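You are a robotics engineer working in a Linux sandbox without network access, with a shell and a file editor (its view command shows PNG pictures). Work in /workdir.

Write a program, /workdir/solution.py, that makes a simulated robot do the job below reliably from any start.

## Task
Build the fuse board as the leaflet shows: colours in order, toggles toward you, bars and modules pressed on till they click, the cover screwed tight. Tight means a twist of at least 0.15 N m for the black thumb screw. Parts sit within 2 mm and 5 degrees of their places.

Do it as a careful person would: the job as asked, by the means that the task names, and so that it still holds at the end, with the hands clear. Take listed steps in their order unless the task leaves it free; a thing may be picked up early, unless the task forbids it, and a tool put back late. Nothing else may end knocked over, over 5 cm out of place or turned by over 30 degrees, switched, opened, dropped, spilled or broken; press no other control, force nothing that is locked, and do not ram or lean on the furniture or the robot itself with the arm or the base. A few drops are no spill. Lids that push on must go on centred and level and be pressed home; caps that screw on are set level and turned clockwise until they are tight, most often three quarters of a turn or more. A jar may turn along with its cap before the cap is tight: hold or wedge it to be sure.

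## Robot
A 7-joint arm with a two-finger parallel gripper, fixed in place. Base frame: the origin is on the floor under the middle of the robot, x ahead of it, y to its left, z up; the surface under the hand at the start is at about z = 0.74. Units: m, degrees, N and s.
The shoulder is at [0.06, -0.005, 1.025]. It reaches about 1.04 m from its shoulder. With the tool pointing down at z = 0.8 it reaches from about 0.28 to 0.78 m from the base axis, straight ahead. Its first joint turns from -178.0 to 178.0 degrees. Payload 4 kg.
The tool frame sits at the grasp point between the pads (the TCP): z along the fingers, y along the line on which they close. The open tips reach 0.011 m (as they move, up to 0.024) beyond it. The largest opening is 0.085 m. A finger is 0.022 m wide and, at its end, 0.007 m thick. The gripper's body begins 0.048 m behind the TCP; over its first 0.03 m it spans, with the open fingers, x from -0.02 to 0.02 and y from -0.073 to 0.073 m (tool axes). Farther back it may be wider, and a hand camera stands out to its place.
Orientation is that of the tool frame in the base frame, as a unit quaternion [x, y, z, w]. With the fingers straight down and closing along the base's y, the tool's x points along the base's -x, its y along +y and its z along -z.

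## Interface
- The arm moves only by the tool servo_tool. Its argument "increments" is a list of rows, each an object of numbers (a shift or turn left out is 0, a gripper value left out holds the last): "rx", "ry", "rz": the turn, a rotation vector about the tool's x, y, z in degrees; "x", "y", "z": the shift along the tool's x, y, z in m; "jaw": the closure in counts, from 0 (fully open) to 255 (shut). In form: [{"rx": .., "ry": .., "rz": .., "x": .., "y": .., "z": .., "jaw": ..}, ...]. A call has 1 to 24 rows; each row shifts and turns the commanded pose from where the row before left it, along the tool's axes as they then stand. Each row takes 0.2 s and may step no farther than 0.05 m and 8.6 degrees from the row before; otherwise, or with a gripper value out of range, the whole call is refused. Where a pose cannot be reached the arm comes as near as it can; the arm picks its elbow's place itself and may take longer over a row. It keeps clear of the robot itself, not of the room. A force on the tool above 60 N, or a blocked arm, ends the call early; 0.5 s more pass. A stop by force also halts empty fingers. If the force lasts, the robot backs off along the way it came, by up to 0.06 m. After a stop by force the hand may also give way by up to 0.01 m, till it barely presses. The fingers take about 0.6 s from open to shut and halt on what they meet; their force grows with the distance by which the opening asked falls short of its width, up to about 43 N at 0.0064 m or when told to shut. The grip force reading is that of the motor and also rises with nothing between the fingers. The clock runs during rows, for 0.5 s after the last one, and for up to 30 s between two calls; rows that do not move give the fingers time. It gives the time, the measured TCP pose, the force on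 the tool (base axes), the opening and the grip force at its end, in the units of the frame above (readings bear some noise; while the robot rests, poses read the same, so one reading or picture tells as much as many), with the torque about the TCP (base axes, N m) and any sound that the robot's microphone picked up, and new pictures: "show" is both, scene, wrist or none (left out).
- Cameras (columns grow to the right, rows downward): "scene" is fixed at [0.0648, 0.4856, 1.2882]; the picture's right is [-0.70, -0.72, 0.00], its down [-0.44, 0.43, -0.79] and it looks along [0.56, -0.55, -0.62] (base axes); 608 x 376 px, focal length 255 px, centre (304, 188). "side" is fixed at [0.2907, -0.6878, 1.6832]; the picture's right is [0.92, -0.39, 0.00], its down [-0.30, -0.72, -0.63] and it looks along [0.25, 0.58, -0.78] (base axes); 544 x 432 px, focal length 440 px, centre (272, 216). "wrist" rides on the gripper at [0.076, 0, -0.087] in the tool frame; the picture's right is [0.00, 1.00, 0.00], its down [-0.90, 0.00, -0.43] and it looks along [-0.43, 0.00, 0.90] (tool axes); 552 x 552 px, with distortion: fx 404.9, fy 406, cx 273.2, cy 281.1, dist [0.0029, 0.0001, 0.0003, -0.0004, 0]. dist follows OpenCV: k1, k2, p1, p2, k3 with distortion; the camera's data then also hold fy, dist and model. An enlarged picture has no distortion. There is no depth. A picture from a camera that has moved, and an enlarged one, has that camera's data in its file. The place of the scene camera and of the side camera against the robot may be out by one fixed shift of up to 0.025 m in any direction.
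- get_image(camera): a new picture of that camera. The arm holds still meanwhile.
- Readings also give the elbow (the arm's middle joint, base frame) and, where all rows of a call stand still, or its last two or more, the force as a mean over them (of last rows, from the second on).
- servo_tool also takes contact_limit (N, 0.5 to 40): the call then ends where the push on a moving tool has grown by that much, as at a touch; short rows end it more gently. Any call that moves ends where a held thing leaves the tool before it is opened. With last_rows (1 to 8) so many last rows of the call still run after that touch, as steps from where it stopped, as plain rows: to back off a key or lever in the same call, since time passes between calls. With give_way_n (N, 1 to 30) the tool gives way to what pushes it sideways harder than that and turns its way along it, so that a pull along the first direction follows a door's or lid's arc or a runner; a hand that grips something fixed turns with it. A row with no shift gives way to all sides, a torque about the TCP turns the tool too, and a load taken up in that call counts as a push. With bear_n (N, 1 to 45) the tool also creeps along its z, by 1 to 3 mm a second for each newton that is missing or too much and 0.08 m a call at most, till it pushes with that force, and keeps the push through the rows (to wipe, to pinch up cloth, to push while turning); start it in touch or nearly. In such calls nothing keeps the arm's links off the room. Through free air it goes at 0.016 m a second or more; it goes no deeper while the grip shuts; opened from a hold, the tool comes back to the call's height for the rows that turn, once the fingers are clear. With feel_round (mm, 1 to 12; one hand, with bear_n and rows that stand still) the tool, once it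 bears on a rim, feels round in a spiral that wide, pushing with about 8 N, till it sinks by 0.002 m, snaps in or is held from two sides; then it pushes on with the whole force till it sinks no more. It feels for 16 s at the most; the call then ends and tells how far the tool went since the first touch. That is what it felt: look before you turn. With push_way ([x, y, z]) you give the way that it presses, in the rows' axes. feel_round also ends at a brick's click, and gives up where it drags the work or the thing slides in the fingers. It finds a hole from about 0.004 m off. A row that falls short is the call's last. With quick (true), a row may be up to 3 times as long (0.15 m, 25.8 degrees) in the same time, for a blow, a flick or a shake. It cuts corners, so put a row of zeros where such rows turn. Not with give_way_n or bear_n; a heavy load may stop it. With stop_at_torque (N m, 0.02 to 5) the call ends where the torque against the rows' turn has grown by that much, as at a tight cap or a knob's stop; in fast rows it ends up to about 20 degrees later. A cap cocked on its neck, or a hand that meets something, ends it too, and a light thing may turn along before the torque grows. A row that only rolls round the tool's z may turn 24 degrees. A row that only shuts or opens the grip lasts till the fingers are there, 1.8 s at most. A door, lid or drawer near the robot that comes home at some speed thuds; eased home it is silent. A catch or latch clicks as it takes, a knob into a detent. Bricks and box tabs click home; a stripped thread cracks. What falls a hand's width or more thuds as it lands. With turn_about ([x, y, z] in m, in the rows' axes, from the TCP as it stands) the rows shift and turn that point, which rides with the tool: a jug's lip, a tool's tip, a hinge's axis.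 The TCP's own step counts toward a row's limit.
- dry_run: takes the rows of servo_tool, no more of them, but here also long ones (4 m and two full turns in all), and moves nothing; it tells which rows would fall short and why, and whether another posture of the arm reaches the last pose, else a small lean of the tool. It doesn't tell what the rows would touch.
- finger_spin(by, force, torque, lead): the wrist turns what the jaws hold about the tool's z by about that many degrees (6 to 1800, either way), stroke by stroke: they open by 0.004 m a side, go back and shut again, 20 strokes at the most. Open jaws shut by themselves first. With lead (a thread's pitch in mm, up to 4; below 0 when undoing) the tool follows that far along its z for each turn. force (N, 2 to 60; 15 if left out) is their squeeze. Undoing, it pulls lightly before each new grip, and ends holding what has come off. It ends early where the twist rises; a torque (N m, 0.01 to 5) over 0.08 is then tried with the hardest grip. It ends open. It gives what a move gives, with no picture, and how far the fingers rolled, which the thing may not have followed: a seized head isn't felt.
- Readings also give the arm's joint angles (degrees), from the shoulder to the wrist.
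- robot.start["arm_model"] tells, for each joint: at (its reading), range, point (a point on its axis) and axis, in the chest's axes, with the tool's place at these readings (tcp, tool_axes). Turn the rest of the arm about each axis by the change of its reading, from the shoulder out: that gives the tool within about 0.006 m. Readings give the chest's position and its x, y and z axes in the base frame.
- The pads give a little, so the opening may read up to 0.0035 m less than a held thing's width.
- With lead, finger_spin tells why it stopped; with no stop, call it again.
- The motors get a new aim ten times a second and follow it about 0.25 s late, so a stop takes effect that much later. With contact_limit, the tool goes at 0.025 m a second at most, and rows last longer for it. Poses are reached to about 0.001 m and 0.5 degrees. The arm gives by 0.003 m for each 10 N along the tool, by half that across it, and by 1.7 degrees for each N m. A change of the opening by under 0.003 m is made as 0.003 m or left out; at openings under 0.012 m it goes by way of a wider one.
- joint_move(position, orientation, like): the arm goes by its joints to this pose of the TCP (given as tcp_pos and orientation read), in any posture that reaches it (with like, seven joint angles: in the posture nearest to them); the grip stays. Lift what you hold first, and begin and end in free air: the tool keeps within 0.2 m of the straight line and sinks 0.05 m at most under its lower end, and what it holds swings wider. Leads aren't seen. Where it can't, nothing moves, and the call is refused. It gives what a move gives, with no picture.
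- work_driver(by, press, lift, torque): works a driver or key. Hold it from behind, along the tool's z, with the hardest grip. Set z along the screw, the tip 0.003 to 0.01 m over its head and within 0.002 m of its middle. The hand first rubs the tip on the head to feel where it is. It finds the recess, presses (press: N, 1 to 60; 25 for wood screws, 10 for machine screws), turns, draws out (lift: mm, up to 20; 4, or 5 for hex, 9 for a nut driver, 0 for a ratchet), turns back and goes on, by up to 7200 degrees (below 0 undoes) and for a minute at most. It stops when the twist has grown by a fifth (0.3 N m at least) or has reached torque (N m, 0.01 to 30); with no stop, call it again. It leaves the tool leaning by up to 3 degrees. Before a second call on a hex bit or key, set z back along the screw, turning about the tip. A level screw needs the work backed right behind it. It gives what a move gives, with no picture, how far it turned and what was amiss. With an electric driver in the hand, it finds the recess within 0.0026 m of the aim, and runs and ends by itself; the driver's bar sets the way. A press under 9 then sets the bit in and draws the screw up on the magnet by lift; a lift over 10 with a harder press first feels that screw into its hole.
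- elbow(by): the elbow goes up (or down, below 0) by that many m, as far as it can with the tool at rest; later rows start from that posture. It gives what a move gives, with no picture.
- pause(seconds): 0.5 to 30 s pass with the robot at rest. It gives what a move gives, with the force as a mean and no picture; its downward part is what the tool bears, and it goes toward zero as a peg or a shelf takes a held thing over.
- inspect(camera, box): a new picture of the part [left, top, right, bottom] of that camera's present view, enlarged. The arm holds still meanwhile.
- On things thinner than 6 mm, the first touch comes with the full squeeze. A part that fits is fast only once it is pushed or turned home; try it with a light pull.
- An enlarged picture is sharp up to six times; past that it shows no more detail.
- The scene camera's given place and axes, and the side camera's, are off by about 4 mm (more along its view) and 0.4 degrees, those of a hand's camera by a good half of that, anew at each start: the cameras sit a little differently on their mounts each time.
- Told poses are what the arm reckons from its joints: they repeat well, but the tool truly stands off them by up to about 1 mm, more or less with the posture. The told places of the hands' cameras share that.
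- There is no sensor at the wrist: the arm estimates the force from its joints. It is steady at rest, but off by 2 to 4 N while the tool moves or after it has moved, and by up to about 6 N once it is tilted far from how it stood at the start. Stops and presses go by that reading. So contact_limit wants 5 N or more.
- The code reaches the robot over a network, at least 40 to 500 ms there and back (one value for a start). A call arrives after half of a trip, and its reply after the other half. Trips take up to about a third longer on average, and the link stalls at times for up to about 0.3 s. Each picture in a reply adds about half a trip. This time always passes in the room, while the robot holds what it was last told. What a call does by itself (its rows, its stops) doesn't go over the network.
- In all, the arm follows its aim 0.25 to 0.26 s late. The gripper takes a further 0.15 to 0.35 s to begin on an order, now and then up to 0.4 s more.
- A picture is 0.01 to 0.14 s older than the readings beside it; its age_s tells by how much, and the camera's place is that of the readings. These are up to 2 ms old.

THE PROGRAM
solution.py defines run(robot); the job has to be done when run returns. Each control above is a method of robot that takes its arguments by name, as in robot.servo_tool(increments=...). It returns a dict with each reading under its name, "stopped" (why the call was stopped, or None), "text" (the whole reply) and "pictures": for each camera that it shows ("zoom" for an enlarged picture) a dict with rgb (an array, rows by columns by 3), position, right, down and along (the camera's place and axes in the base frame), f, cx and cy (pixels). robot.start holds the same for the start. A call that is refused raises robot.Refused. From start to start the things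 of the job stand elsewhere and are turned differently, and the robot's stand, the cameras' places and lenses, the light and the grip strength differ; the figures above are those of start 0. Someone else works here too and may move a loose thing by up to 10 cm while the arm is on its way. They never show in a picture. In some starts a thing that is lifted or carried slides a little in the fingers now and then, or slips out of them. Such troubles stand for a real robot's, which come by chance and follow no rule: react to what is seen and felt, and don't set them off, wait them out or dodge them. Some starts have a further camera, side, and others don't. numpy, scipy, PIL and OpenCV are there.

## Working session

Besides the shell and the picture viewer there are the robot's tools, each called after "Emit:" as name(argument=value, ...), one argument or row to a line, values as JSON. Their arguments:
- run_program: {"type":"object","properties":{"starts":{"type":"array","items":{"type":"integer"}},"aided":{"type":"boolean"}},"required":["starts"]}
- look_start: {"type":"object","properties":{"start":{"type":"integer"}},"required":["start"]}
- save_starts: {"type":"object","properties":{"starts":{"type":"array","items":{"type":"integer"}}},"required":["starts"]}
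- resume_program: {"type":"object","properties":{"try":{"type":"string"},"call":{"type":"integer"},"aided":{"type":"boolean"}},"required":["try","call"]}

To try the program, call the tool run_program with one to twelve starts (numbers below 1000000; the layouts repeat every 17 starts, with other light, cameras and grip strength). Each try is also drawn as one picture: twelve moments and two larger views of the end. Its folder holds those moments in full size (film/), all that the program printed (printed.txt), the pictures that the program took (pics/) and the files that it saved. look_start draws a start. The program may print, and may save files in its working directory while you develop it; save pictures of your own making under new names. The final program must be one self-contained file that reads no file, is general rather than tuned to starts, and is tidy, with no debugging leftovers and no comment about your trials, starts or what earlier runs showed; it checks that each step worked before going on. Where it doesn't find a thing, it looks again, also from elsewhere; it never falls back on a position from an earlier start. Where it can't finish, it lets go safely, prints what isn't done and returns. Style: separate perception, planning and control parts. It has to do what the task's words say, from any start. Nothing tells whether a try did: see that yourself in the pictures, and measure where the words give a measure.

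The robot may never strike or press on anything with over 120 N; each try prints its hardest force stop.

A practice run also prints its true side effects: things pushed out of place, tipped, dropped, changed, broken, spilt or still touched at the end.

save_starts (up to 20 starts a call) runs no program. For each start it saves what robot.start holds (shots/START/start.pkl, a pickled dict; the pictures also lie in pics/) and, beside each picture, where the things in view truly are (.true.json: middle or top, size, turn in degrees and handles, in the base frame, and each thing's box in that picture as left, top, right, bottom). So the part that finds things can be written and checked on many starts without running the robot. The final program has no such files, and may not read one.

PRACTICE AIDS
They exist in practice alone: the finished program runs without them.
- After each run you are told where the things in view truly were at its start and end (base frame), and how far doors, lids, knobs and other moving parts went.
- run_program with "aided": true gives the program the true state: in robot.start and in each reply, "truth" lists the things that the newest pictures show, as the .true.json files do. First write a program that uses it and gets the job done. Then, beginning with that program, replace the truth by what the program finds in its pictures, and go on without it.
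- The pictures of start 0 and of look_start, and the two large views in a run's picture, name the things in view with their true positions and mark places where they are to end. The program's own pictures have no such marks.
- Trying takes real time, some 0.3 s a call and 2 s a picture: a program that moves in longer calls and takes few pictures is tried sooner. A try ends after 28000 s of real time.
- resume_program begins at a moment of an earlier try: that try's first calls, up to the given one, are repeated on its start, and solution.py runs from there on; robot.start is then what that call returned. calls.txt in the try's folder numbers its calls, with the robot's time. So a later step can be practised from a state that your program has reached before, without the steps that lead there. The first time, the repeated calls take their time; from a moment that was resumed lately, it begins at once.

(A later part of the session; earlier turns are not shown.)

```bash
cd /workdir; sed -n 796,930p runs/025_start89/log.txt | cut -c1-230
```

```text
== 18 fit the blank call 715 t 1410.2 cpu 97 pics 185
   #716 1416s se24  [754.9 199.3 876.1] e3.1/0.3  F [-0.9 -2.2  0.8] w84.6 q[ 13  61  12  40 -26  74 -78]  
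   #717 1418s se3  [754.8 199.5 865.3] e2.7/0.3  F [-1.6 -2.2  0.3] w84.6 q[ 13  62  12  40 -26  73 -77]  
   #718 1419s se1  [755.8 198.6 863.5] e0.5/0.3  F [-0.8 -2.1  0.5] w84.6 q[ 13  62  12  40 -26  72 -77]  
   #720 1424s se23  [725.9 259.4 846.9] e0.3/0.3  F [-0.2 -2.1 -1.1] w84.6 q[ 40  68  19  36  15  76 -15]  
 refine blank [719, 721] [764.7 181.3 759.1 -86.1 -89.8  -8.9] -> [764.7 182.6 757.6 -93.8 -88.9  -1.5] sight2.0 agr0.78 new0.71 sup0.68 mk1.00
 pick blank [ 16.8  -4.5  38.   75.    0.  -90. ] w64 c0.8 lean15
   #722 1428s se11  [754.9 221.2 809.4] e0.6/0.3  F [-0.6 -1.2  0.9] w80.0 q[ 23  60   9  54  -3  52 -24]  
 last_look 723 [-0.2 -0.4 -0. ] sight1.00 agr0.73 sup0.77
   #724 1430s se2 cont=12 [756.4 220.6 800.3] e0.6/0.3  F [-0.2 -1.7  0.7] w80.0   
   #725 1431s se4 cont=8.0 [760.5 220.6 787.9] e0.6/0.5  F [ 0.7 -0.9  0.8] w80.0   
   #726 1432s se4 cont=8.0 [763.3 220.1 775. ] e0.6/0.5  F [-0.2 -1.7 -0.1] w80.0   
   #727 1434s se1  [763.7 220.3 775. ] e0.6/0.4  F [-0.7 -1.6 -0.6] w64.0 q[ 23  64   9  52  -3  50 -24]  
   #728 1436s se6 cont=20 [764.3 220.6 805.2] e1.0/0.5  F [ 0.1 -2.4 -1.9] w64.0   
 hold 729 [-0.1 -0.4  0.6 -0.2 -0.   0.1] sup0.74 agr0.70
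 put_down [ 287.1  188.   748.8 -160.   -90.     0. ] lean15
   #730 1442s se24  [321.6 205.6 881.2] e0.9/0.3  F [-0.1 -2.4 -0.4] w64.0 q[  77   24   36  118    0   48 -112]  
   #731 1444s se6  [321.5 205.9 795.2] e1.3/0.3  F [-0.4 -2.  -0.6] w64.0 q[  72   35   30  122   -7   32 -110]  
 hold 732 [-0.5  0.1  2.5  0.6 -0.1  0.1] sup0.73 agr0.72
   #733 1446s se6 cont=10 [321.1 205.9 771.3] e1.5/0.3  F [ 0.1 -1.7  0.3] w64.0   
   #734 1449s se14 cont=6 [320.9 205.9 768.9] e7.3/0.4  F [ 0.8 -3.2  1. ] w64.0  TOUCH 
   #735 1450s se1  [320.9 206.  768.9] e0.1/0.0  F [ 1.1 -3.   0. ] w80.0 q[  70   39   28  123   -9   29 -109]  
   #736 1451s se4  [318.4 214.3 802.7] e0.6/0.2  F [ 1.7 -3.1 -2.1] w80.0 q[  74   35   31  121   -7   35 -110]  
   #737 1454s se9  [318.6 214.  870.1] e1.0/0.4  F [-0.4 -1.8 -0.4] w80.0 q[  77   26   35  117   -2   48 -112]  
   #738 1456s se9  [327.8 185.4 853.7] e0.9/0.4  F [-0.6 -1.   1. ] w84.6 q[ 33  22  16 126 -32  41 -50]  
   #740 1462s se22  [284.  233.9 842.4] e0.9/0.5  F [ 1.  -1.7 -0.1] w84.6 q[ 76  31  12 119  23  48 -47]  
 refine blank [739, 741] [ 287.1  188.8  748.9 -168.3  -89.6    8.1] -> [ 287.4  189.2  749.2 -164.3  -89.7    4.1] sight2.0 agr0.74 new0.64 sup0.71 mk1.00
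 pick blank [ 16.6   0.   40.4 180.  -45.  180. ] w54 c0.8 lean45
   #742 1466s se13  [349.  210.9 790.3] e0.9/0.4  F [-1.3 -2.3  1.1] w69.8 q[30 59  0 79 -7 87 -6]  
 last_look 743 [ 0.5  0.1 -0.3] sight1.00 agr0.67 sup0.43
   #744 1468s se2 cont=12 [343.2 208.  783.5] e1.2/0.4  F [-1.1 -1.1  1.1] w69.8   
   #745 1469s se4 cont=8.0 [334.8 206.1 775. ] e0.8/0.5  F [-0.5 -0.7  0.9] w69.8   
   #746 1471s se4 cont=8.0 [326.  203.5 765.4] e0.8/0.6  F [-0.3 -0.8 -0.2] w69.8   
   #747 1473s se1  [325.8 203.6 765.2] e0.9/0.6  F [-0.1 -0.7  0.4] w53.8 q[30 59  0 85 -8 80 -6]  
   #748 1475s se7 cont=20 [325.7 203.2 796.1] e0.4/0.6  F [-0.4 -2.1 -0.2] w53.8   
 hold 749 [ 0.  -0.3  0.2 -0.2 -0.7 -0. ] sup0.61 agr0.72
 put_down [ 320. -480.  740. -160.    0.    0.] lean45
   #750 1481s se24  [ 399.6 -231.6  893.2] e3.0/0.2  F [ 0.  -3.  -0.1] w53.8 q[-58  38  -4  95 -29  72  90]  
   #751 1484s se21  [ 303.8 -478.7  893.4] e82.9/0.5  F [-0.5 -3.1 -1.5] w46.0 q[-90  48  -6  80 -41  72 126] STOP:stopped in row 14: the held thing left the tool; the commanded pose is now the measured one {'heard': 'thud'}
!! #751 Could not fit the blank yet: it slipped out of the fingers.
   #752 1488s se14  [ 385.6 -437.5  966. ] e0.4/0.2  F [-1.1 -1.4  0.1] w84.6 q[-39  39  14  68   6  78  82]  
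   #754 1493s se23  [ 237.1 -536.   952. ] e0.8/0.2  F [-0.7 -3.3 -0.8] w84.6 q[-77  47  20  62 -40  90  39]  
   #756 1498s se19  [ 190.9 -448.5  933.9] e0.6/0.2  F [ 0.4 -2.4 -0.5] w84.6 q[-70  26  35 111 -60  60 -11]  
 review [753, 755, 757] [('blank', array([ 301.9, -445.2,  749.3,   26.2,  -89.2,   -5.7]))]
   #758 1503s se7  [ 254.2 -465.6  854.3] e0.5/0.1  F [-0.8 -1.7 -0.3] w84.6 q[-54  44  38  89 -43  68 -43]  
   #760 1508s se20  [ 298.8 -449.5  851.3] e0.7/0.3  F [-0.6 -1.7  0.9] w84.6 q[-38  48  29  78  -6  69   6]  
 refine blank [759, 761] [ 301.9 -445.2  749.3   26.2  -89.2   -5.7] -> [ 302.2 -445.3  749.6   53.2  -89.2  -32.5] sight2.0 agr0.76 new0.70 sup0.63 mk1.00
 pick blank [ 16.6   0.   40.4 180.  -45.  180. ] w54 c0.8 lean44
   #762 1515s se24  [ 244.4 -467.3  794.1] e0.9/0.2  F [ 0.7 -0.7  0.1] w69.8 q[-78  56  22  87 -58  76 -27]  
   #763 1516s se2  [ 241.6 -468.   790.8] e0.9/0.2  F [ 0.  -1.3  0.5] w69.8 q[-80  57  22  87 -59  78 -29]  
 last_look 764 [ 0.1 -0.2 -0.1] sight1.00 agr0.68 sup0.51
   #765 1517s se2 cont=12 [ 248.  -465.8  785. ] e0.5/0.4  F [-0.4 -1.5  0. ] w69.8   
   #766 1519s se4 cont=8.0 [ 256.1 -463.   775.7] e0.6/0.4  F [-0.5 -3.1 -1. ] w69.8   
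   #767 1520s se4 cont=8.0 [ 264.5 -459.1  766. ] e0.8/0.4  F [-0.5 -1.8  0. ] w69.8   
   #768 1522s se1  [ 264.2 -459.6  767. ] e0.6/0.4  F [-0.5 -2.   2.8] w53.8 q[-77  59  22  88 -62  75 -27]  
   #769 1524s se7 cont=20 [ 264.3 -458.9  797. ] e0.3/0.3  F [ 0.2 -1.7 -1.1] w53.8   
 hold 770 [ 1.5 -0.2  0.9 -0.1 -1.1  0.2] sup0.58 agr0.68
 put_down [ 320. -480.  740. -160.    0.    0.] lean46
   #771 1529s se24  [ 281.8 -472.   810.3] e12.8/50.6  F [-0.3 -2.8  0. ] w46.0 q[-84  55   8  85 -52  71  44] STOP:stopped in row 17: the held thing left the tool; the commanded pose is now the measured one 
!! #771 Could not fit the blank yet: it slipped out of the fingers.
   #772 1532s se10  [ 282.1 -472.4  902.3] e0.7/0.1  F [ 0.7 -1.9 -1.1] w46.0 q[-83  46   9  83 -49  78  36]  
   #773 1535s se12  [ 247.  -537.5  965.8] e1.2/0.2  F [ 0.5 -3.1  0.2] w84.6 q[-67  46  26  57 -31  92 -14]  
   #775 1539s se17  [ 388.8 -440.1  954.5] e0.5/0.3  F [-1.4 -2.5  1.6] w84.6 q[-24  43  30  70   7  74  -8]  
   #777 1544s se18  [ 341.9 -356.6  935.9] e0.5/0.2  F [ 0.9 -1.5  0.4] w84.6 q[-18  22  17 114  39  41  40]  
 review [774, 776, 778] [('blank', array([ 341.6, -456.1,  749.1,  138.8,  -89.5,  -26.3]))]
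   #779 1548s se13  [ 349.1 -462.2  852.2] e0.6/0.3  F [ 0.  -2.3  0.8] w84.6 q[-48  36   5  98  16  34  78]  
   #781 1553s se21  [ 330.  -512.2  849.3] e0.8/0.0  F [-0.4 -1.9 -1.6] w84.6 q[-67  57  10  56 -24  84  22]  
 refine blank [780, 782] [ 341.6 -456.1  749.1  138.8  -89.5  -26.3] -> [ 341.3 -456.6  749.2  135.9  -89.3  -23.5] sight2.0 agr0.77 new0.71 sup0.61 mk1.00
 pick blank [ 16.5   0.   32.    0.  -90.    0. ] w54 c0.6 lean1
   #783 1556s se8  [ 353.8 -485.4  800.9] e0.8/0.2  F [ 0.4 -1.7  0.2] w69.8 q[-48  50  21  80 -20  54   6]  
 last_look 784 [ 0.3  0.4 -0. ] sight1.00 agr0.69 sup0.66
   #785 1558s se2 cont=12 [ 353.4 -485.4  791.8] e0.3/0.3  F [ 0.6 -1.4  0.6] w69.8   
   #786 1560s se4 cont=8.0 [ 353.6 -485.5  779.2] e0.2/0.4  F [-0.4 -1.5  1.8] w69.8   
   #787 1561s se4 cont=8.0 [ 353.7 -486.1  766.2] e0.4/0.3  F [-0.9 -2.8  0.9] w69.8   
   #788 1563s se1  [ 353.9 -486.   766.2] e0.5/0.3  F [-1.  -2.9  1.3] w53.8 q[-48  53  20  81 -21  50   6]  
   #789 1565s se7 cont=20 [ 354.2 -486.2  796.4] e0.9/0.2  F [-0.1 -1.7 -0.9] w53.8   
 hold 790 [ 0.2 -0.1  1.1 -0.2  0.1  0.3] sup0.57 agr0.73
 put_down [377.5 169.7 748.8 -60.  -90.    0. ] lean0
   #791 1571s se24  [506.3 -49.3 882.6] e0.7/0.2  F [ 0.6 -2.8 -1.6] w53.8 q[-11  30  -7 100   4  50  42]  
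   #792 1576s se20  [361.1 198.1 796.7] e0.6/0.1  F [-0.3 -1.5  0.5] w53.8 q[ 17  34 -22 121  25  30  62]  
 hold 793 [ 0.1 -0.  -0.1 -0.1 -0.   0. ] sup0.58 agr0.74
   #794 1578s se7 cont=10 [360.7 197.4 770.2] e0.8/0.1  F [ 0.2 -1.7 -0.2] w53.8   
   #795 1581s se14 cont=6 [361.  197.6 766.5] e7.1/0.5  F [ 0.9 -2.4  0.3] w53.8  TOUCH 
   #796 1582s se1  [361.  197.7 766.5] e0.1/0.5  F [ 1.  -2.6 -0.6] w69.8 q[ 20  37 -19 122  28  25  59]  
   #797 1583s se4  [361.1 197.7 801.8] e0.4/0.5  F [-0.7 -1.4 -1.1] w69.8 q[ 16  33 -23 121  25  31  62]  
   #798 1586s se9  [361.5 198.1 867.2] e0.7/0.5  F [ 0.8 -1.2 -0.7] w69.8 q[ 11  25 -30 117  18  43  68]  
   #799 1588s se6  [350.5 214.7 853.6] e0.7/0.1  F [-0.4 -1.9  0.9] w84.6 q[ 33  28 -20 116  32  48  44]  
   #801 1593s se20  [380.7 179.8 851.1] e0.7/0.5  F [-0.8 -1.6  1.6] w84.6 q[ 10  33 -11 106 -10  54  13]  
 refine blank [800, 802] [376.9 169.8 748.7 -86.6 -89.6  26.6] -> [377.5 170.3 749.3 -92.4 -89.1  32.3] sight2.0 agr0.77 new0.71 sup0.64 mk1.00
 pick blank [ 16.6   0.   40.4 180.  -45.  180. ] w54 c0.8 lean44
   #803 1600s se24  [344.9 226.1 791.4] e0.2/0.5  F [ 1.6 -2.2 -0.7] w69.8 q[ 62  50  -7 106  44  65  17]  
 last_look 804 [ 0.1 -0.4  0.1] sight1.00 agr0.67 sup0.50
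   #805 1601s se2 cont=12 [348.5 219.4 785.3] e0.9/0.5  F [ 1.9 -1.4 -0.7] w69.8   
   #806 1602s se4 cont=8.0 [353.1 212.  775.7] e0.9/0.6  F [ 1.8 -2.4 -1.8] w69.8   
   #807 1604s se4 cont=8.0 [357.1 204.8 766.4] e0.5/0.5  F [ 2.9 -2.5 -1.4] w69.8   
   #808 1606s se1  [357.  205.  766.4] e0.2/0.5  F [ 3.1 -2.3 -1.3] w53.8 q[ 61  52  -6 109  48  60  15]  
   #809 1608s se6 cont=20 [357.1 205.  796.4] e0.2/0.4  F [ 1.8 -2.1 -0.7] w53.8   
 hold 810 [ 1.2  0.1  0.8  0.5 -1.2 -0.3] sup0.61 agr0.71
 put_down [ 320. -480.  740.   40.    0.    0.] lean46
   #811 1614s se24  [453.  -31.2 897.1] e1.9/0.5  F [ 1.7 -2.2 -0.8] w53.8 q[ 40  38  22 106  31  62 -29]  
   #812 1619s se24  [ 311.4 -355.4  899.1] e34.0/10.8  F [ 2.  -2.2 -0.2] w43.3 q[  9  50  59 104   5  51 -91] STOP:stopped in row 22: the held thing left the tool; the commanded pose is now the measured one {'heard': 'thud'}
!! #812 Could not fit the blank yet: it slipped out of the fingers.
   #813 1622s se14  [ 230.4 -401.1  965.8] e0.4/0.2  F [ 1.  -2.5  0. ] w85.0 q[-50  26  40  97 -33  71 -40]  {'heard': 'thud'}
   #815 1628s se22  [ 389.2 -335.5  957. ] e0.9/0.1  F [ 0.4 -0.1 -0.6] w85.0 q[-15  34  26  85  10  72 -12]  
   #817 1632s se18  [ 349.7 -252.5  937. ] e0.9/0.2  F [ 1.5 -1.7 -1.4] w85.0 q[ -9  18  10 117  38  51  34]  
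 review [814, 816, 818] [('blank', None)]
   #819 1638s se20  [ 152.8 -333.4  915.2] e1.1/0.2  F [ 2.8 -2.3 -1.5] w85.0 q[-158   51  -72  123    3   36  175]  
   #821 1643s se21  [ 257.5 -476.8  944.4] e1.1/0.2  F [ 0.7 -2.7 -1.7] w85.0 q[-91  56 -28  52  -5  99  59]  
   #823 1646s se12  [ 423.9 -364.8  939.6] e0.8/0.2  F [-0.2 -2.2  1.9] w85.0 q[-39  51 -12  55  25 100  24]  
 review [814, 816, 818, 820, 822, 824] [('blank', array([ 452.6, -138.2,  774.7, -173.3,   30.7,  -11. ]))]
   #825 1653s se14  [ 395.3 -188.8  892.9] e0.8/0.2  F [-0.3 -2.6 -0.7] w85.0 q[-77  33 -34 110 -18  50  36]  
   #827 1659s se23  [ 422.3 -128.9  907.6] e0.5/0.1  F [ 0.4 -2.1 -0.8] w85.0 q[-36  20 -35 119  39  45  48]  
 refine blank [826, 828] [ 452.6 -138.2  774.7 -173.3   30.7  -11. ] -> [ 436.  -113.   783.7   -0.2    2.9   60.7] sight2.0 agr0.80 new0.04 sup0.47 mk1.00
   #829 1662s se9  [ 474.4 -156.4  898.6] e1.6/0.1  F [-2.2 -0.9  1.6] w85.0 q[-34  47 -34  76  25  88  67]  
   #831 1668s se24  [ 373.3 -185.5  894.7] e1.3/0.3  F [-0.3 -3.9 -0.4] w85.0 q[-116   56  -78  131   29   21  142]  
   #832 1669s se3  [ 373.9 -185.2  874.8] e0.8/0.3  F [-0.5 -3.2 -1.4] w85.0 q[-114   57  -73  132   31   18  142]  
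 refine blank [826, 828, 830, 833] [ 436.  -113.   783.7   -0.2    2.9   60.7] -> None
!! #833 Could not fit the blank yet: it is not where it was.
   #834 1672s se8  [ 373.5 -185.3  901.1] e0.7/0.4  F [ 0.5 -2.  -0.5] w85.0 q[-116   56  -79  130   29   22  141]  
   #835 1675s se11  [390.8 -83.1 965.3] e1.2/0.1  F [-0.1 -1.8  0. ] w85.0 q[-66   9 -66 122  26  46  92]  
   #837 1680s se21  [ 499.  -221.5  954.3] e1.2/0.4  F [-1.2 -1.5  0.9] w85.0 q[-49  51 -34  58   7  97  43]  
   #839 1686s se24  [ 368.1 -247.6  939.3] e0.9/0.3  F [-0.2 -1.9 -0.2] w85.0 q[-67  26  -9 102 -26  65 -36]  
   #840 1687s se1  [ 367.5 -247.6  938.4] e1.1/0.4  F [-0.7 -2.   0.3] w85.0 q[-67  26  -9 103 -27  65 -37]  
 review [836, 838, 841] [('blank', array([ 443.2, -195. ,  789.3,   -2.2,   24.4,  -72.8]))]
   #842 1692s se7  [ 464.  -180.9  901.7] e1.0/0.1  F [ 0.7 -1.1 -0.1] w85.0 q[-35  36  -5  87  -8  71 -74]  
   #844 1698s se24  [ 441.2 -151.6  901.8] e0.6/0.3  F [-0.5 -2.2  0.4] w85.0 q[-42  24 -34 111  30  48  21]  
   #845 1701s se8  [ 434.9 -143.7  901.2] e1.5/0.4  F [ 0.1 -0.9  0.4] w85.0 q[-40  23 -39 118  44  45  44]  
 refine blank [843, 846] [ 443.2 -195.   789.3   -2.2   24.4  -72.8] -> None
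   #847 1705s se16  [ 384.9 -204.2  871.9] e1.0/0.1  F [ 0.3 -3.4 -0.4] w85.0 q[-114   65  -78  128   47   25  127]  
   #849 1711s se23  [ 460.5 -118.2  894. ] e1.1/0.1  F [ 1.8 -0.9 -0.3] w85.0 q[-22  37 -41 105  54  73  58]  
 refine blank [843, 846, 848, 850] [ 443.2 -195.   789.3   -2.2   24.4  -72.8] -> None
!! #850 Could not fit the blank yet: it is not where it was.
   #851 1713s se7  [ 401.6 -101.3  964.6] e1.1/0.4  F [ 0.4 -1.   0. ] w85.0 q[-64  10 -62 120  28  46  92]  
   #853 1719s se24  [ 409.7 -249.1  950.2] e1.3/0.2  F [ 0.  -3.2 -0.3] w85.0 q[-78  32 -36  96 -11  63  36]  
   #854 1720s se3  [ 408.3 -262.6  949.2] e1.7/0.5  F [-0.3 -2.3  0.3] w85.0 q[-78  34 -33  93 -14  66  30]  
```

```bash
cd /workdir; cat src/h_job.py
```

```text
# ======================================================================================
# Control: going, looking and handling
# ======================================================================================


class Worker:
    """Looks for things, takes them up and sets them down."""

    def __init__(self, robot):
        self.hand, self.arm, self.scene = Hand(robot), Arm(robot.start), Scene()
        self.camera, self.router = Camera(self.hand), Router(self.arm, self.scene)
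        self.planner = Planner(self.router)
        self.sweeps = 0

    # ---- going

    def travel(self, goal, opening=None, tolerance=0.0):
        """Goes by a clear way; if the arm falls short, it takes up a fresh posture and tries once more."""
        hand = self.hand
        heavy = bool(hand.hold) and hand.hold.thing.kind is CASE
        pace = 0.5 if heavy else 1.0
        if hand.wound_up and not heavy:
            self.stretch(goal)
        for last in (heavy, True):
            corners = self.router.route(hand.aim, goal, max(hand.opening, opening or 0), hand.hold, low=heavy)
            if corners and (hand.follow(corners, opening, pace) or gap(hand.tool, goal)[0] < tolerance):
                return
            if last or (corners and hand.stopped):
                raise Setback((hand.stopped or "the arm fell short") if corners else "there is no clear way")
            self.stretch(goal)

    def stretch(self, toward):
        """Rises well clear of everything, and brings the arm into its easiest posture there.

        A wound-up wrist may have to get there by way of a pose in which it is nearly straight."""
        self.withdraw()
        bearing, *_, roll = polar(toward)
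        roll = np.clip(roll, -1.6, 1.6)
        rest, straight = unpolar([(bearing, 0.42, 1.06, 0, 0, roll), (bearing, 0.6, 1.06, 0, -0.8, roll)])
        self.hand.follow([self.router.via(self.hand.aim, 1.0, 0.55)])
        for tool in (rest, straight, rest):
            if self.hand.jump(tool, self.arm.postures(tool)[0][0]) and tool is rest:
                return
        self.hand.follow([rest])

    def withdraw(self):
        """Rises until the hand, and what it holds, is above all things on the table; the case stays low."""
        hand = self.hand
        rise = CRUISE_Z - laden_boxes(FULL_OPENING, hand.hold).at(hand.aim).lowest()
        if rise > 0 and not (hand.hold and hand.hold.thing.kind is CASE):
            first = raised(hand.aim, min(rise, 0.02))
            hand.follow([first, self.router.via(first, hand.aim[2, 3] + rise + MM, 1)])
        hand.anchor()

    def overhead(self, bearing, radius, height, slant):
        """The tool pose that has the camera at this place, looking down and outward by the slant."""
        swing = turn(Z, bearing)
        camera = pose(swing @ (radius, 0, height) + ARM_AXIS, swing @ turn(Y, -slant) @ np.c_[-Y, -X, -Z])
        return camera @ inverse(self.camera.mount)

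    # ---- looking

    def sweep_table(self):
        """Pictures of the whole table, taken from other places each time."""
        hand = self.hand
        side = 1 if hand.tool[1, 3] > 0 else -1
        aside, inward = ((0, 0), (11, 0.05), (-11, 0.1))[self.sweeps % 3]
        self.sweeps += 1
        stations = ([(side * bearing + aside, 0.44 - inward / 2, 1.17, 3) for bearing in (45, 22, 0, -22, -45)]
                    + [(side * bearing + aside, 0.69 - inward, 1.15, 150 * inward) for bearing in (-42, -21, 0, 21, 42)]
                    + [(aside, 0.56, 1.17, 26)])
        first = self.overhead(*stations[0])
        hand.jump(first, self.arm.postures(first)[0][0])
        pictures = []
        for station in stations:
            hand.follow([self.overhead(*station)], FULL_OPENING)
            pictures.append(self.camera.snap())
        return pictures

    def survey(self):
        """Gets to know the camera and the table, and takes stock of what is on it."""
        camera, scene = self.camera, self.scene
        pictures = self.sweep_table()
        camera.gains = colour_gains(pictures)
        self.calibrate()
        pictures = [Picture(p.rgb, p.frame @ camera.correction, p.focal, p.centre, p.tool, p.opening, camera.gains)
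                    for p in pictures]
        grid, bare = mat_map(pictures[:-1])
        scene.table = Table(grid[bare][:, :2])
        scene.take_stock(pictures)
        for last in (False, False, True):
            for thing in scene.loose():
                if thing.doubt >= GRAVE_DOUBT and not scene.is_nested(thing):
                    pictures += self.verify(thing)
            if last or not scene.missing(scene.things):
                break
            pictures += self.sweep_table() if self.sweeps < 2 else []
            scene.review(pictures, SEARCH_AREA)

    def verify(self, thing):
        """Takes a closer look at a doubtful find; returns the pictures if they disprove it."""
        pictures = []
        try:
            self.examine(thing, 2, pictures)
        except Setback:
            self.get_clear()
        return pictures if thing.frame is None else []

    def calibrate(self):
        """Finds the camera's true place from the finger pads."""
        for bearing in (0, 25, -25):
            self.hand.follow(list(unpolar([math.radians(bearing), 0.36, 0.95, 0, 0, 0])), 0.045)
            self.hand.set_opening(0.045)
            correction = camera_correction(self.camera.snap(carry(self.hand.tool, (0, 0, 0.005)), 0.04))
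            if correction is not None:
                self.camera.correction = correction
                return

    def look_at(self, thing, count, before=()):
        """Close pictures of a thing from sides that differ, also from those of earlier pictures."""
        pictures, eyes = [], [picture.eye for picture in before]
        for tool in self.router.viewpoints(thing, self.camera.mount, self.hand.hold, self.hand.aim, count, eyes):
            self.travel(tool, FULL_OPENING, tolerance=0.03)
            pictures.append(self.camera.snap(thing.middle, thing.shape.radius + 0.018))
        return pictures

    def look_for(self, thing):
        """Looks round where a thing was last seen, and then over the whole table."""
        if thing.last_seen is not None:
            spot, pictures = Thing(SPOT, pose((*thing.last_seen[:2], TABLE_Z))), []
            thing.last_seen = None
            for reach in (0.14, 0.24):
                pictures += self.look_at(spot, 3, pictures)
                self.scene.review(pictures, around(spot.middle, reach))
                if any(t.kind is thing.kind and t.seat is None for t in self.scene.others()):
                    return
        self.stretch(self.hand.aim)
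        self.scene.review(self.sweep_table(), SEARCH_AREA)

    def find(self, thing):
        """Makes sure that a large thing's place is known."""
        if thing.frame is None:
            self.look_for(thing)
            if thing.frame is None:
                raise Setback(f"the {thing.kind.name} is not to be seen")
            self.examine(thing, 3)
        return thing

    def examine(self, thing, count=2, pictures=None):
        """Finds a thing's pose from close pictures, with more of them if in doubt; returns the pictures."""
        pictures = [] if pictures is None else pictures
        for more in (count, 2):
            pictures += self.look_at(thing, more, pictures)
            fit = self.scene.refine(thing, pictures)
            if fit is not None:
                as_thought = thing.kind.gap(fit.frame, thing.frame)[1] < 15
                thing.frame, thing.doubt = fit.frame, 0.9 * MM
                if plausible(fit, 0.55 if as_thought else 0.7):
                    break
        if fit is None:
            thing.lose()
            raise Setback("it is not where it was")
        self.scene.touch_up(pictures, thing)
        return pictures

    def check_hold(self, radius=0.0):
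        """Finds how the held thing sits in the fingers now; returns the picture."""
        hold = self.hand.hold
        thing, before = hold.thing, hold.frame
        picture = self.camera.snap(thing.middle, max(thing.shape.radius + 0.012, radius))
        fit = self.scene.in_hand(hold, picture)
        if fit is None:
            raise Setback("it does not sit in the fingers as it should")
        thing.frame = fit.as_seen_in(picture)
        hold.frame = inverse(picture.tool) @ thing.frame
        distance, angle = gap(inverse(before), inverse(hold.frame))
        if distance > 3.5 * MM or angle > 6:
            raise Surprise("it slid in the fingers")
        return picture

    # ---- handling

    def last_look(self, thing):
        """From just above a thing: its pose as seen from there, or None if it does not seem to be there."""
        picture = self.camera.snap(thing.middle, thing.shape.radius + 0.012)
        views = self.scene.views([picture], thing)
        fit = Fit(thing.kind, thing.frame, views, UNMOVED, pose(thing.middle), (2.5, 1.5, 0.8, 0.5))
        return None if fit.sight > 0.15 and (fit.support < 0.38 or fit.agreement < 0.3) else fit.as_seen_in(picture)

    def pick(self, thing, grip):
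        """Takes a thing by a grip, and lifts it a little."""
        hand, frame, width = self.hand, grip.frames[0], grip.widths[0]
        opening = self.planner.widest(thing.frame @ frame, width, thing)
        self.travel(backed(thing.frame @ frame, STAND_OFF), opening)
        seen = self.last_look(thing)
        if seen is None:
            before = thing.frame
            self.withdraw()
            self.examine(thing)
            if gap(before, thing.frame, thing.shape.middle)[0] > 2 * MM or thing.kind.gap(before, thing.frame)[1] > 4:
                raise Setback("it has been moved")
            seen = before
            self.travel(backed(seen @ frame, STAND_OFF), opening)
        tool = seen @ frame
        there = self.scoop(tool, thing) if opening - width < 3 * MM else self.reach(tool)
        if there:
            hand.set_opening(max(width - 8 * MM, 0))
        if not there or not -4 * MM < hand.opening - width < 2.5 * MM:
            self.back_off(opening)
            raise Setback("the fingers did not get hold of it")
        between_pads = twist(inverse(hand.tool) @ tool) * (1, 0, 1, 0, 1, 0)
        hand.hold = Hold(thing, untwist(between_pads) @ inverse(frame), width)
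        if thing.kind is CASE:
            hand.line(raised(hand.aim, 0.012), 0.006)
        elif not hand.line(raised(hand.aim, 0.03), 0.005, contact_limit=20):
            self.let_go()
            raise Setback("it is caught on something")

    def reach(self, tool):
        """Brings the open fingers down round a thing; False if something kept them from it."""
        hand, way = self.hand, tool[:3, 2]
        hand.line(backed(tool, 0.026), 0.005, contact_limit=12)
        return hand.steer(tool, way, 2) or gap(hand.tool, tool)[0] < 2 * MM or hand.steer(tool, way, 1, 10)

    def scoop(self, tool, thing):
        """Gets the fingers round a thing that barely fits; False if something kept them from it."""
        hand = self.hand
        beside, *onward = self.planner.scoop(tool, thing)
        hand.line(backed(beside, 0.025), 0.005)
        if not hand.steer(beside, beside[:3, 2], 2) and gap(hand.tool, beside)[0] > 2.5 * MM:
            return False
        hand.servo([hand.aim @ inverse(beside) @ step for step in onward], contact_limit=10)
        return gap(hand.tool, tool)[1] < 3.5

    def put_down(self, frame, check=True):
        """Lowers the held thing to a pose until it touches, and lets go."""
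        hand, hold = self.hand, self.hand.hold
        height = 0.012 if hold.thing.kind is CASE else 0.03
        self.travel(raised(frame @ inverse(hold.frame), height))
        if check:
            self.check_hold()
        tool = frame @ inverse(hold.frame)
        if hand.line(raised(tool, 4 * MM), 0.004, contact_limit=10):
            hand.lower(0.011, 6, 0.8 * MM)
        if check and hand.tool[2, 3] - tool[2, 3] > 6 * MM:
            self.scene.strays.append(Thing(hold.thing.kind, frame))
            raise Setback("something is in the way")
        self.let_go()

    def let_go(self):
        hand, hold = self.hand, self.hand.hold
        hand.hold = None
        self.back_off(self.planner.widest(hand.tool, hold.width, hold.thing))

    def back_off(self, opening):
        self.hand.set_opening(opening)
        self.hand.line(backed(self.hand.aim, STAND_OFF), 0.01)
        self.hand.anchor()
        self.withdraw()

    def get_clear(self):
        """After a setback: sets down what is held, and brings the hand into free air."""
        hand = self.hand
        for _ in range(3):
                self.withdraw()
                if hand.hold:
                    self.put_down(self.planner.any_rest(hand.hold), check=False)
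                return
            if hand.hold:
                hand.lower(hand.hold.thing.boxes.lowest() - TABLE_Z + 5 * MM, 6)
                self.let_go()


# ======================================================================================
# The job
# ======================================================================================

MOST_ATTEMPTS = 20
TIGHT_TORQUE = 0.33
STIFF_TORQUE = 0.4
LOW_HOVER = 0.016
# Where to aim, in mm from the seat, after each miss.
NUDGES = ((0, 0), (-1, 0), (0, -1.3), (0, 1.3), (1.3, 0), (0, 0), (-1, -1.5), (-1, 1.5), (-2, 0), (2, 0))


class Builder(Worker):
    """Builds the board, step by step."""

    def __init__(self, robot):
        super().__init__(robot)
        self.seats = leaflet_seats(self.scene.case)
        self.shunned, self.failures = [], collections.Counter()
        self.in_work = self.from_rest = None
        self.clicks_before = 0

    @property
    def clicked(self):
        """Whether a click has been heard in the present step."""
        return self.hand.clicks > self.clicks_before

    def steps(self):
        """The leaflet's steps in their order. Each is called until it tells that it is done."""
        fits = [(f"fit the {seat.kind.name}", functools.partial(self.fill, seat)) for seat in self.seats]
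        turning = [("stand the case facing the robot", self.square_case)]
        screwing = [("tighten the thumb screw", functools.partial(self.tighten, seat))
                    for seat in self.seats if seat.kind is SCREW]
        first_module = next(k for k, seat in enumerate(self.seats) if seat.kind in MODULES)
        return turning + fits[:first_module] + turning + fits[first_module:] + screwing

    def build(self):
        """Returns the names of the steps that are not done."""
        steps = [("look the table over", lambda: self.survey() or True)] + self.steps()
        for k, (name, step) in enumerate(steps):
            if not self.persist(name, step):
                return [name for name, _ in steps[k:]]
        return []

    def persist(self, name, step):
        """Tries a step until it is done. Whatever goes wrong, the hand is brought clear before it goes on."""
        self.shunned, self.in_work, self.clicks_before = [], None, self.hand.clicks
        for _ in range(MOST_ATTEMPTS):
            try:
                if step():
                    return True
            except Exception as setback:
                print(f"Could not {name} yet: {setback}.")
                self.failures[self.in_work] += 1
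                if not isinstance(setback, Surprise) or self.in_work is self.scene.case:
                    self.get_clear()
        self.get_clear()
        return False

    # ---- the case

    def square_case(self):
        """Carries the case by its rail to where it faces the robot, unless it stands well already."""
        case = self.find(self.scene.case)
        if self.in_work is None and any(thing.seat for thing in self.scene.parts) and self.planner.case_place() is None:
            return True
        self.examine(case, 3)
        place = self.planner.case_place()
        if place is None or self.failures[case] > 3:
            return True
        self.in_work = case
        onward = self.planner.hand_costs(place, grips_of(CASE), self.router.obstacles(case))
        grip = self.planner.choose_grip(case, onward)
        if grip is None:
            return True
        self.pick(case, grip)
        self.put_down(place)
        return False

    # ---- from the table to the hand

    def spare(self, seat):
        """The loose thing for a seat that lies in the case already, or else promises the least trouble."""
        things = [t for t in self.scene.things if t.kind is seat.kind and t.seat is None]
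        astray = [t for t in things if t.frame is None and t.last_seen is not None]
        if astray or all(t.frame is None for t in things):
            self.look_for((astray + things)[0])
        known = [t for t in things if t.frame is not None]
        if not known:
            raise Setback("it is not to be seen")
        return min(known, key=lambda t: (not self.scene.in_case(t), self.failures[t] // 2, t is not self.in_work,
                                         t.frame[2, 2] < 0.95, t.middle[0]))

    def take(self, thing, seat):
        """Picks up a part for a seat, or else moves what keeps the hand from it; True if it holds the part."""
        self.from_rest, from_hand = self.planner.outlook(thing, seat)
        grip = self.planner.choose_grip(thing, from_hand, self.shunned)
        if grip is None:
            self.set_aside(self.planner.blocker(thing, seat) or thing)
            return False
        self.shunned.append(thing.frame @ grip.frames[0])
        self.pick(thing, grip)
        self.check_hold()
        return True

    def set_aside(self, thing):
        self.examine(thing)
        onward = self.planner.rest_costs(thing, grips_of(thing.kind)).min(0)
        grip = self.planner.choose_grip(thing, onward, self.shunned)
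        if grip is None:
            raise Setback(f"the hand cannot get at the {thing.kind.name}")
        self.shunned.append(thing.frame @ grip.frames[0])
        self.pick(thing, grip)
        self.put_down(self.planner.any_rest(self.hand.hold), check=False)

    # ---- from the hand to the seat

    def fill(self, seat):
        """Brings a part one move nearer to its seat; True once it is home."""
        self.find(seat.base)
        if seat.kind is COMB:
            self.find(self.scene.module_tray)
        if self.hand.hold is None:
            thing = self.in_work = self.spare(seat)
            if self.settle(thing, seat, self.examine(thing, 3 if thing.kind in (ENTRY, SCREW) else 2)):
                return True
            if self.push_on_top(thing, seat) or not self.take(thing, seat):
                return False
        thing = self.hand.hold.thing
        target, place = self.planner.destination(self.hand.hold, seat, self.from_rest)
        if target is None:
            self.put_down(place)
            return False
        self.insert(target, place)
        self.let_go()
        thing.frame = raised(target.base.frame @ place, target.proud)
        if target is not seat:
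            return False
        return self.settle(thing, seat, [self.camera.snap(thing.middle, max(thing.shape.radius + 0.02, 0.06))])

    def insert(self, seat, place):
        """Slides the held thing into a seat and presses it till it clicks, with a few tries."""
        hand, base = self.hand, seat.base
        for _ in range(3):
            base.doubt = math.hypot(base.doubt, 0.6 * MM)
            home = self.approach(seat, place)
            if home is not None and self.slide_in(seat, home) and self.press(seat, place):
                return
            self.failures[seat] += 1
            hand.bear(2, 3)
            clear = base.frame[2, 3] + place[2, 3] + seat.depth + 0.012
            hand.line(raised(hand.aim, clear - hand.hold.thing.frame[2, 3]), 0.005)
            hand.anchor()
        self.get_clear()
        self.examine(base, 3)
        raise Setback("it does not go in")

    def approach(self, seat, place):
        """Brings the held thing to the seat's gate; returns the tool pose for home, or None if it is held up.

        A part of the row passes its neighbour's top with room to spare, and then keeps close to its side."""
        hand = self.hand
        along, across = seat.base.frame[:3, :2].T * MM
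        nudge = np.array(NUDGES[self.failures[seat] % len(NUDGES)]) @ (along, across) - 0.5 * along * seat.in_row
        self.travel(raised(seat.base.frame @ place @ inverse(hand.hold.frame), seat.depth + 0.012))
        deep = seat.depth > seat.gate + LOW_HOVER
        home = self.line_up(seat, place, 1.2 * MM if deep else 0.5 * MM)
        if deep:
            hand.line(pose(seat.depth * Z + (2.5 * along + nudge) * seat.in_row) @ home, 0.004, contact_limit=10)
            hand.line(raised(hand.aim, -0.01), 0.004, contact_limit=10)
            hover = raised(home, seat.gate + LOW_HOVER)
            if not hand.line(hover, 0.004, contact_limit=10):
                if hand.tool[2, 3] - home[2, 3] > seat.depth - 0.01:
                    return None
                hand.line(raised(hand.aim, hover[2, 3] - hand.aim[2, 3]), 0.004, contact_limit=12)
            home = self.line_up(seat, place, 0.5 * MM)
        home = pose(nudge) @ home
        hand.steer(raised(home, seat.gate + MM), Z, 4, point=hand.hold.frame[:3, 3])
        return home

    def line_up(self, seat, place, error):
        """Looks at the held thing and its seat in one picture; returns the tool pose for home."""
        base, picture = seat.base, self.check_hold(0.06)
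        for doubt, support in ((base.doubt, 0.3), (GRAVE_DOUBT, 0.45)):
            fit = self.scene.locate(base, [picture], base.frame @ place, doubt)
            if fit.support > support:
                base.doubt = doubt
                base.adjust(fit.as_seen_in(picture), base.frame @ place, error)
                break
        else:
            if fit.sight > 0.02 and self.failures[base, seat] < 2:
                self.failures[base, seat] += 1
                self.withdraw()
                base.lose()
                raise Surprise(f"the {base.kind.name} is not where it was")
        return base.frame @ place @ inverse(self.hand.hold.frame)

    def slide_in(self, seat, home):
        """Lowers the held thing as far as it goes freely, feeling for the way if need be; True if far enough."""
        hand = self.hand
        for limit in (7, 11, 15) if seat.force else (7, 10):
            hand.lower(hand.tool[2, 3] - home[2, 3] + 5 * MM, limit, 0.003)
            if hand.tool[2, 3] - home[2, 3] < seat.catch:
                return True
        if self.failures[seat] and not seat.in_row:
            hand.bear(9, feel_round=3)
            hand.lower(hand.tool[2, 3] - home[2, 3] + 5 * MM, 7, 0.003)
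        return hand.tool[2, 3] - home[2, 3] < seat.catch

    def press(self, seat, place):
        """Presses the held thing home; False if it has not found its place, and must not be let go.

        A click draws the part to its very place, which tells where its base is."""
        hand, base = self.hand, seat.base
        if seat.in_row:
            for force in (seat.force, seat.force + 12):
                if not self.clicked:
                    hand.bear(force)
            if not self.clicked:
                return False
        elif seat.force and not self.clicked:
            hand.nudge_down(seat.force)
        hand.bear(2, 5)
        offset = (hand.hold.thing.frame - base.frame @ place)[:3, 3]
        if seat.force and self.clicked and abs(offset[2]) < 2.5 * MM:
            base.adjust(pose(offset) @ base.frame, base.frame @ place, 0.5 * MM)
        return self.clicked or not seat.force or offset[2] < 3 * MM

    def push_on_top(self, thing, seat):
        """Presses with shut fingers on a part that is in its holes but has not clicked; False if that is no use."""
        distance, angle = thing.kind.gap(thing.frame, seat.frame)
        unclicked = seat.force and not seat.in_row and not self.clicked
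        if not unclicked or distance > 7 * MM or angle > 8 or self.failures[thing, seat] > 2:
            return False
        tool = self.planner.fingertips_on(thing)
        if tool is None:
            return False
        self.failures[thing, seat] += 1
        self.travel(raised(tool, 0.015), 0.0)
        self.hand.lower(0.025, 7, 0.003)
        self.hand.bear(seat.force + 12)
        self.hand.bear(2, 3)
        self.back_off(0.0)
        return True

    def settle(self, thing, seat, pictures):
        """Counts a part as fitted if these pictures show it in its seat, and it has clicked where it should."""
        if not self.scene.in_case(thing) or (seat.force and not self.clicked):
            return False
        part = Fit(thing.kind, thing.frame, self.scene.views(pictures, thing), FREE / 8)
        seen = inverse(self.scene.locate(seat.base, pictures, seat.frame, seat.base.doubt).frame) @ part.frame
        home = thing.kind.gap(seen, seat.place)[0] < 8 * MM if seat.force else seat.holds(seen)
        if home and plausible(part, 0.4):
            thing.settle(seat, seen if thing.kind is SCREW else thing.kind.nearest(seat.place, seen))
        return thing.seat is seat

    # ---- the screws

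    def tighten(self, seat):
        """Turns a screw that stands in its hole until it holds against the torque, and sees that it is down."""
        case = self.find(seat.base)
        if self.in_work is not None:
            self.examine(case, 3)
        screw = self.in_work = next((thing for thing in self.scene.parts if thing.seat is seat), None)
        if screw is None:
            self.fill(seat)
            return False
        tight = self.turn_down(screw, seat, float(np.clip(self.screw_height(screw, seat), 0, seat.catch)))
        screw.frame = raised(seat.frame, 0 if tight else seat.proud / 2)
        if self.screw_height(screw, seat) > 0.6 * seat.proud or not tight:
            raise Setback("it is not down tight")
        return True

    def screw_height(self, screw, seat):
        """How high over home a screw stands, from close pictures. They also tell just where its hole is."""
        self.examine(screw)
        offset = (screw.frame - seat.frame)[:3, 3]
        if np.linalg.norm(offset[:2]) > 5 * MM:
            screw.lose()
            raise Setback("it does not stand in its hole")
        seat.base.frame = pose(0.8 * offset * (1, 1, 0)) @ seat.base.frame
        screw.frame = raised(seat.frame, offset[2])
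        return offset[2]

    def turn_down(self, screw, seat, height):
        """Turns a screw stroke by stroke, by some more than its height asks; True if it held against the torque."""
        hand = self.hand
        tight, stiff, span = False, False, None
        while not tight and height > -4 * THREAD_PITCH:
            stroke = self.planner.stroke(screw, seat.frame, max(height, 0))
            if stroke is None:
                raise Setback("the fingers have no room to turn it")
            tool, first, last = stroke
            start = tool @ turned(Z, first)
            if span is None or not span[0] <= first <= span[1]:
                self.withdraw()
                self.travel(raised(start, 0.02), KNOB_CLEAR)
                hand.line(raised(start, 4 * MM), 0.004, contact_limit=12)
            else:
                hand.roll(math.degrees(polar(start)[5] - polar(hand.aim)[5]))
            if gap(hand.tool, hand.aim)[0] > 4 * MM or hand.stopped or not hand.line(start, 0.004):
                raise Setback("something is in the fingers' way")
            span = first, last
            if stiff or height < -3 * THREAD_PITCH:
                tight, stiff = hand.twist_tight(min(last - first, 70), TIGHT_TORQUE), False
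            else:
                stiff = self.roll_knob(last - first)
            height -= THREAD_PITCH * max(polar(hand.tool)[5] - polar(start)[5], 0.3) / (2 * math.pi)
        self.back_off(KNOB_CLEAR)
        return tight

    def roll_knob(self, angle):
        """Takes hold of the knob between the fingers, turns it and lets go; True if it grew stiff."""
        hand = self.hand
        hand.set_opening(KNOB_WIDTH - 3 * MM)
        try:
            if hand.opening < KNOB_WIDTH - 2 * MM:
                raise Setback("the fingers did not get hold of it")
            return not hand.roll(angle, stop_at_torque=STIFF_TORQUE)
        finally:
            hand.set_opening(KNOB_CLEAR)


def run(robot):
    undone = Builder(robot).build()
    print("Not done: " + "; ".join(undone) + "." if undone else "The fuse board is built.")
```

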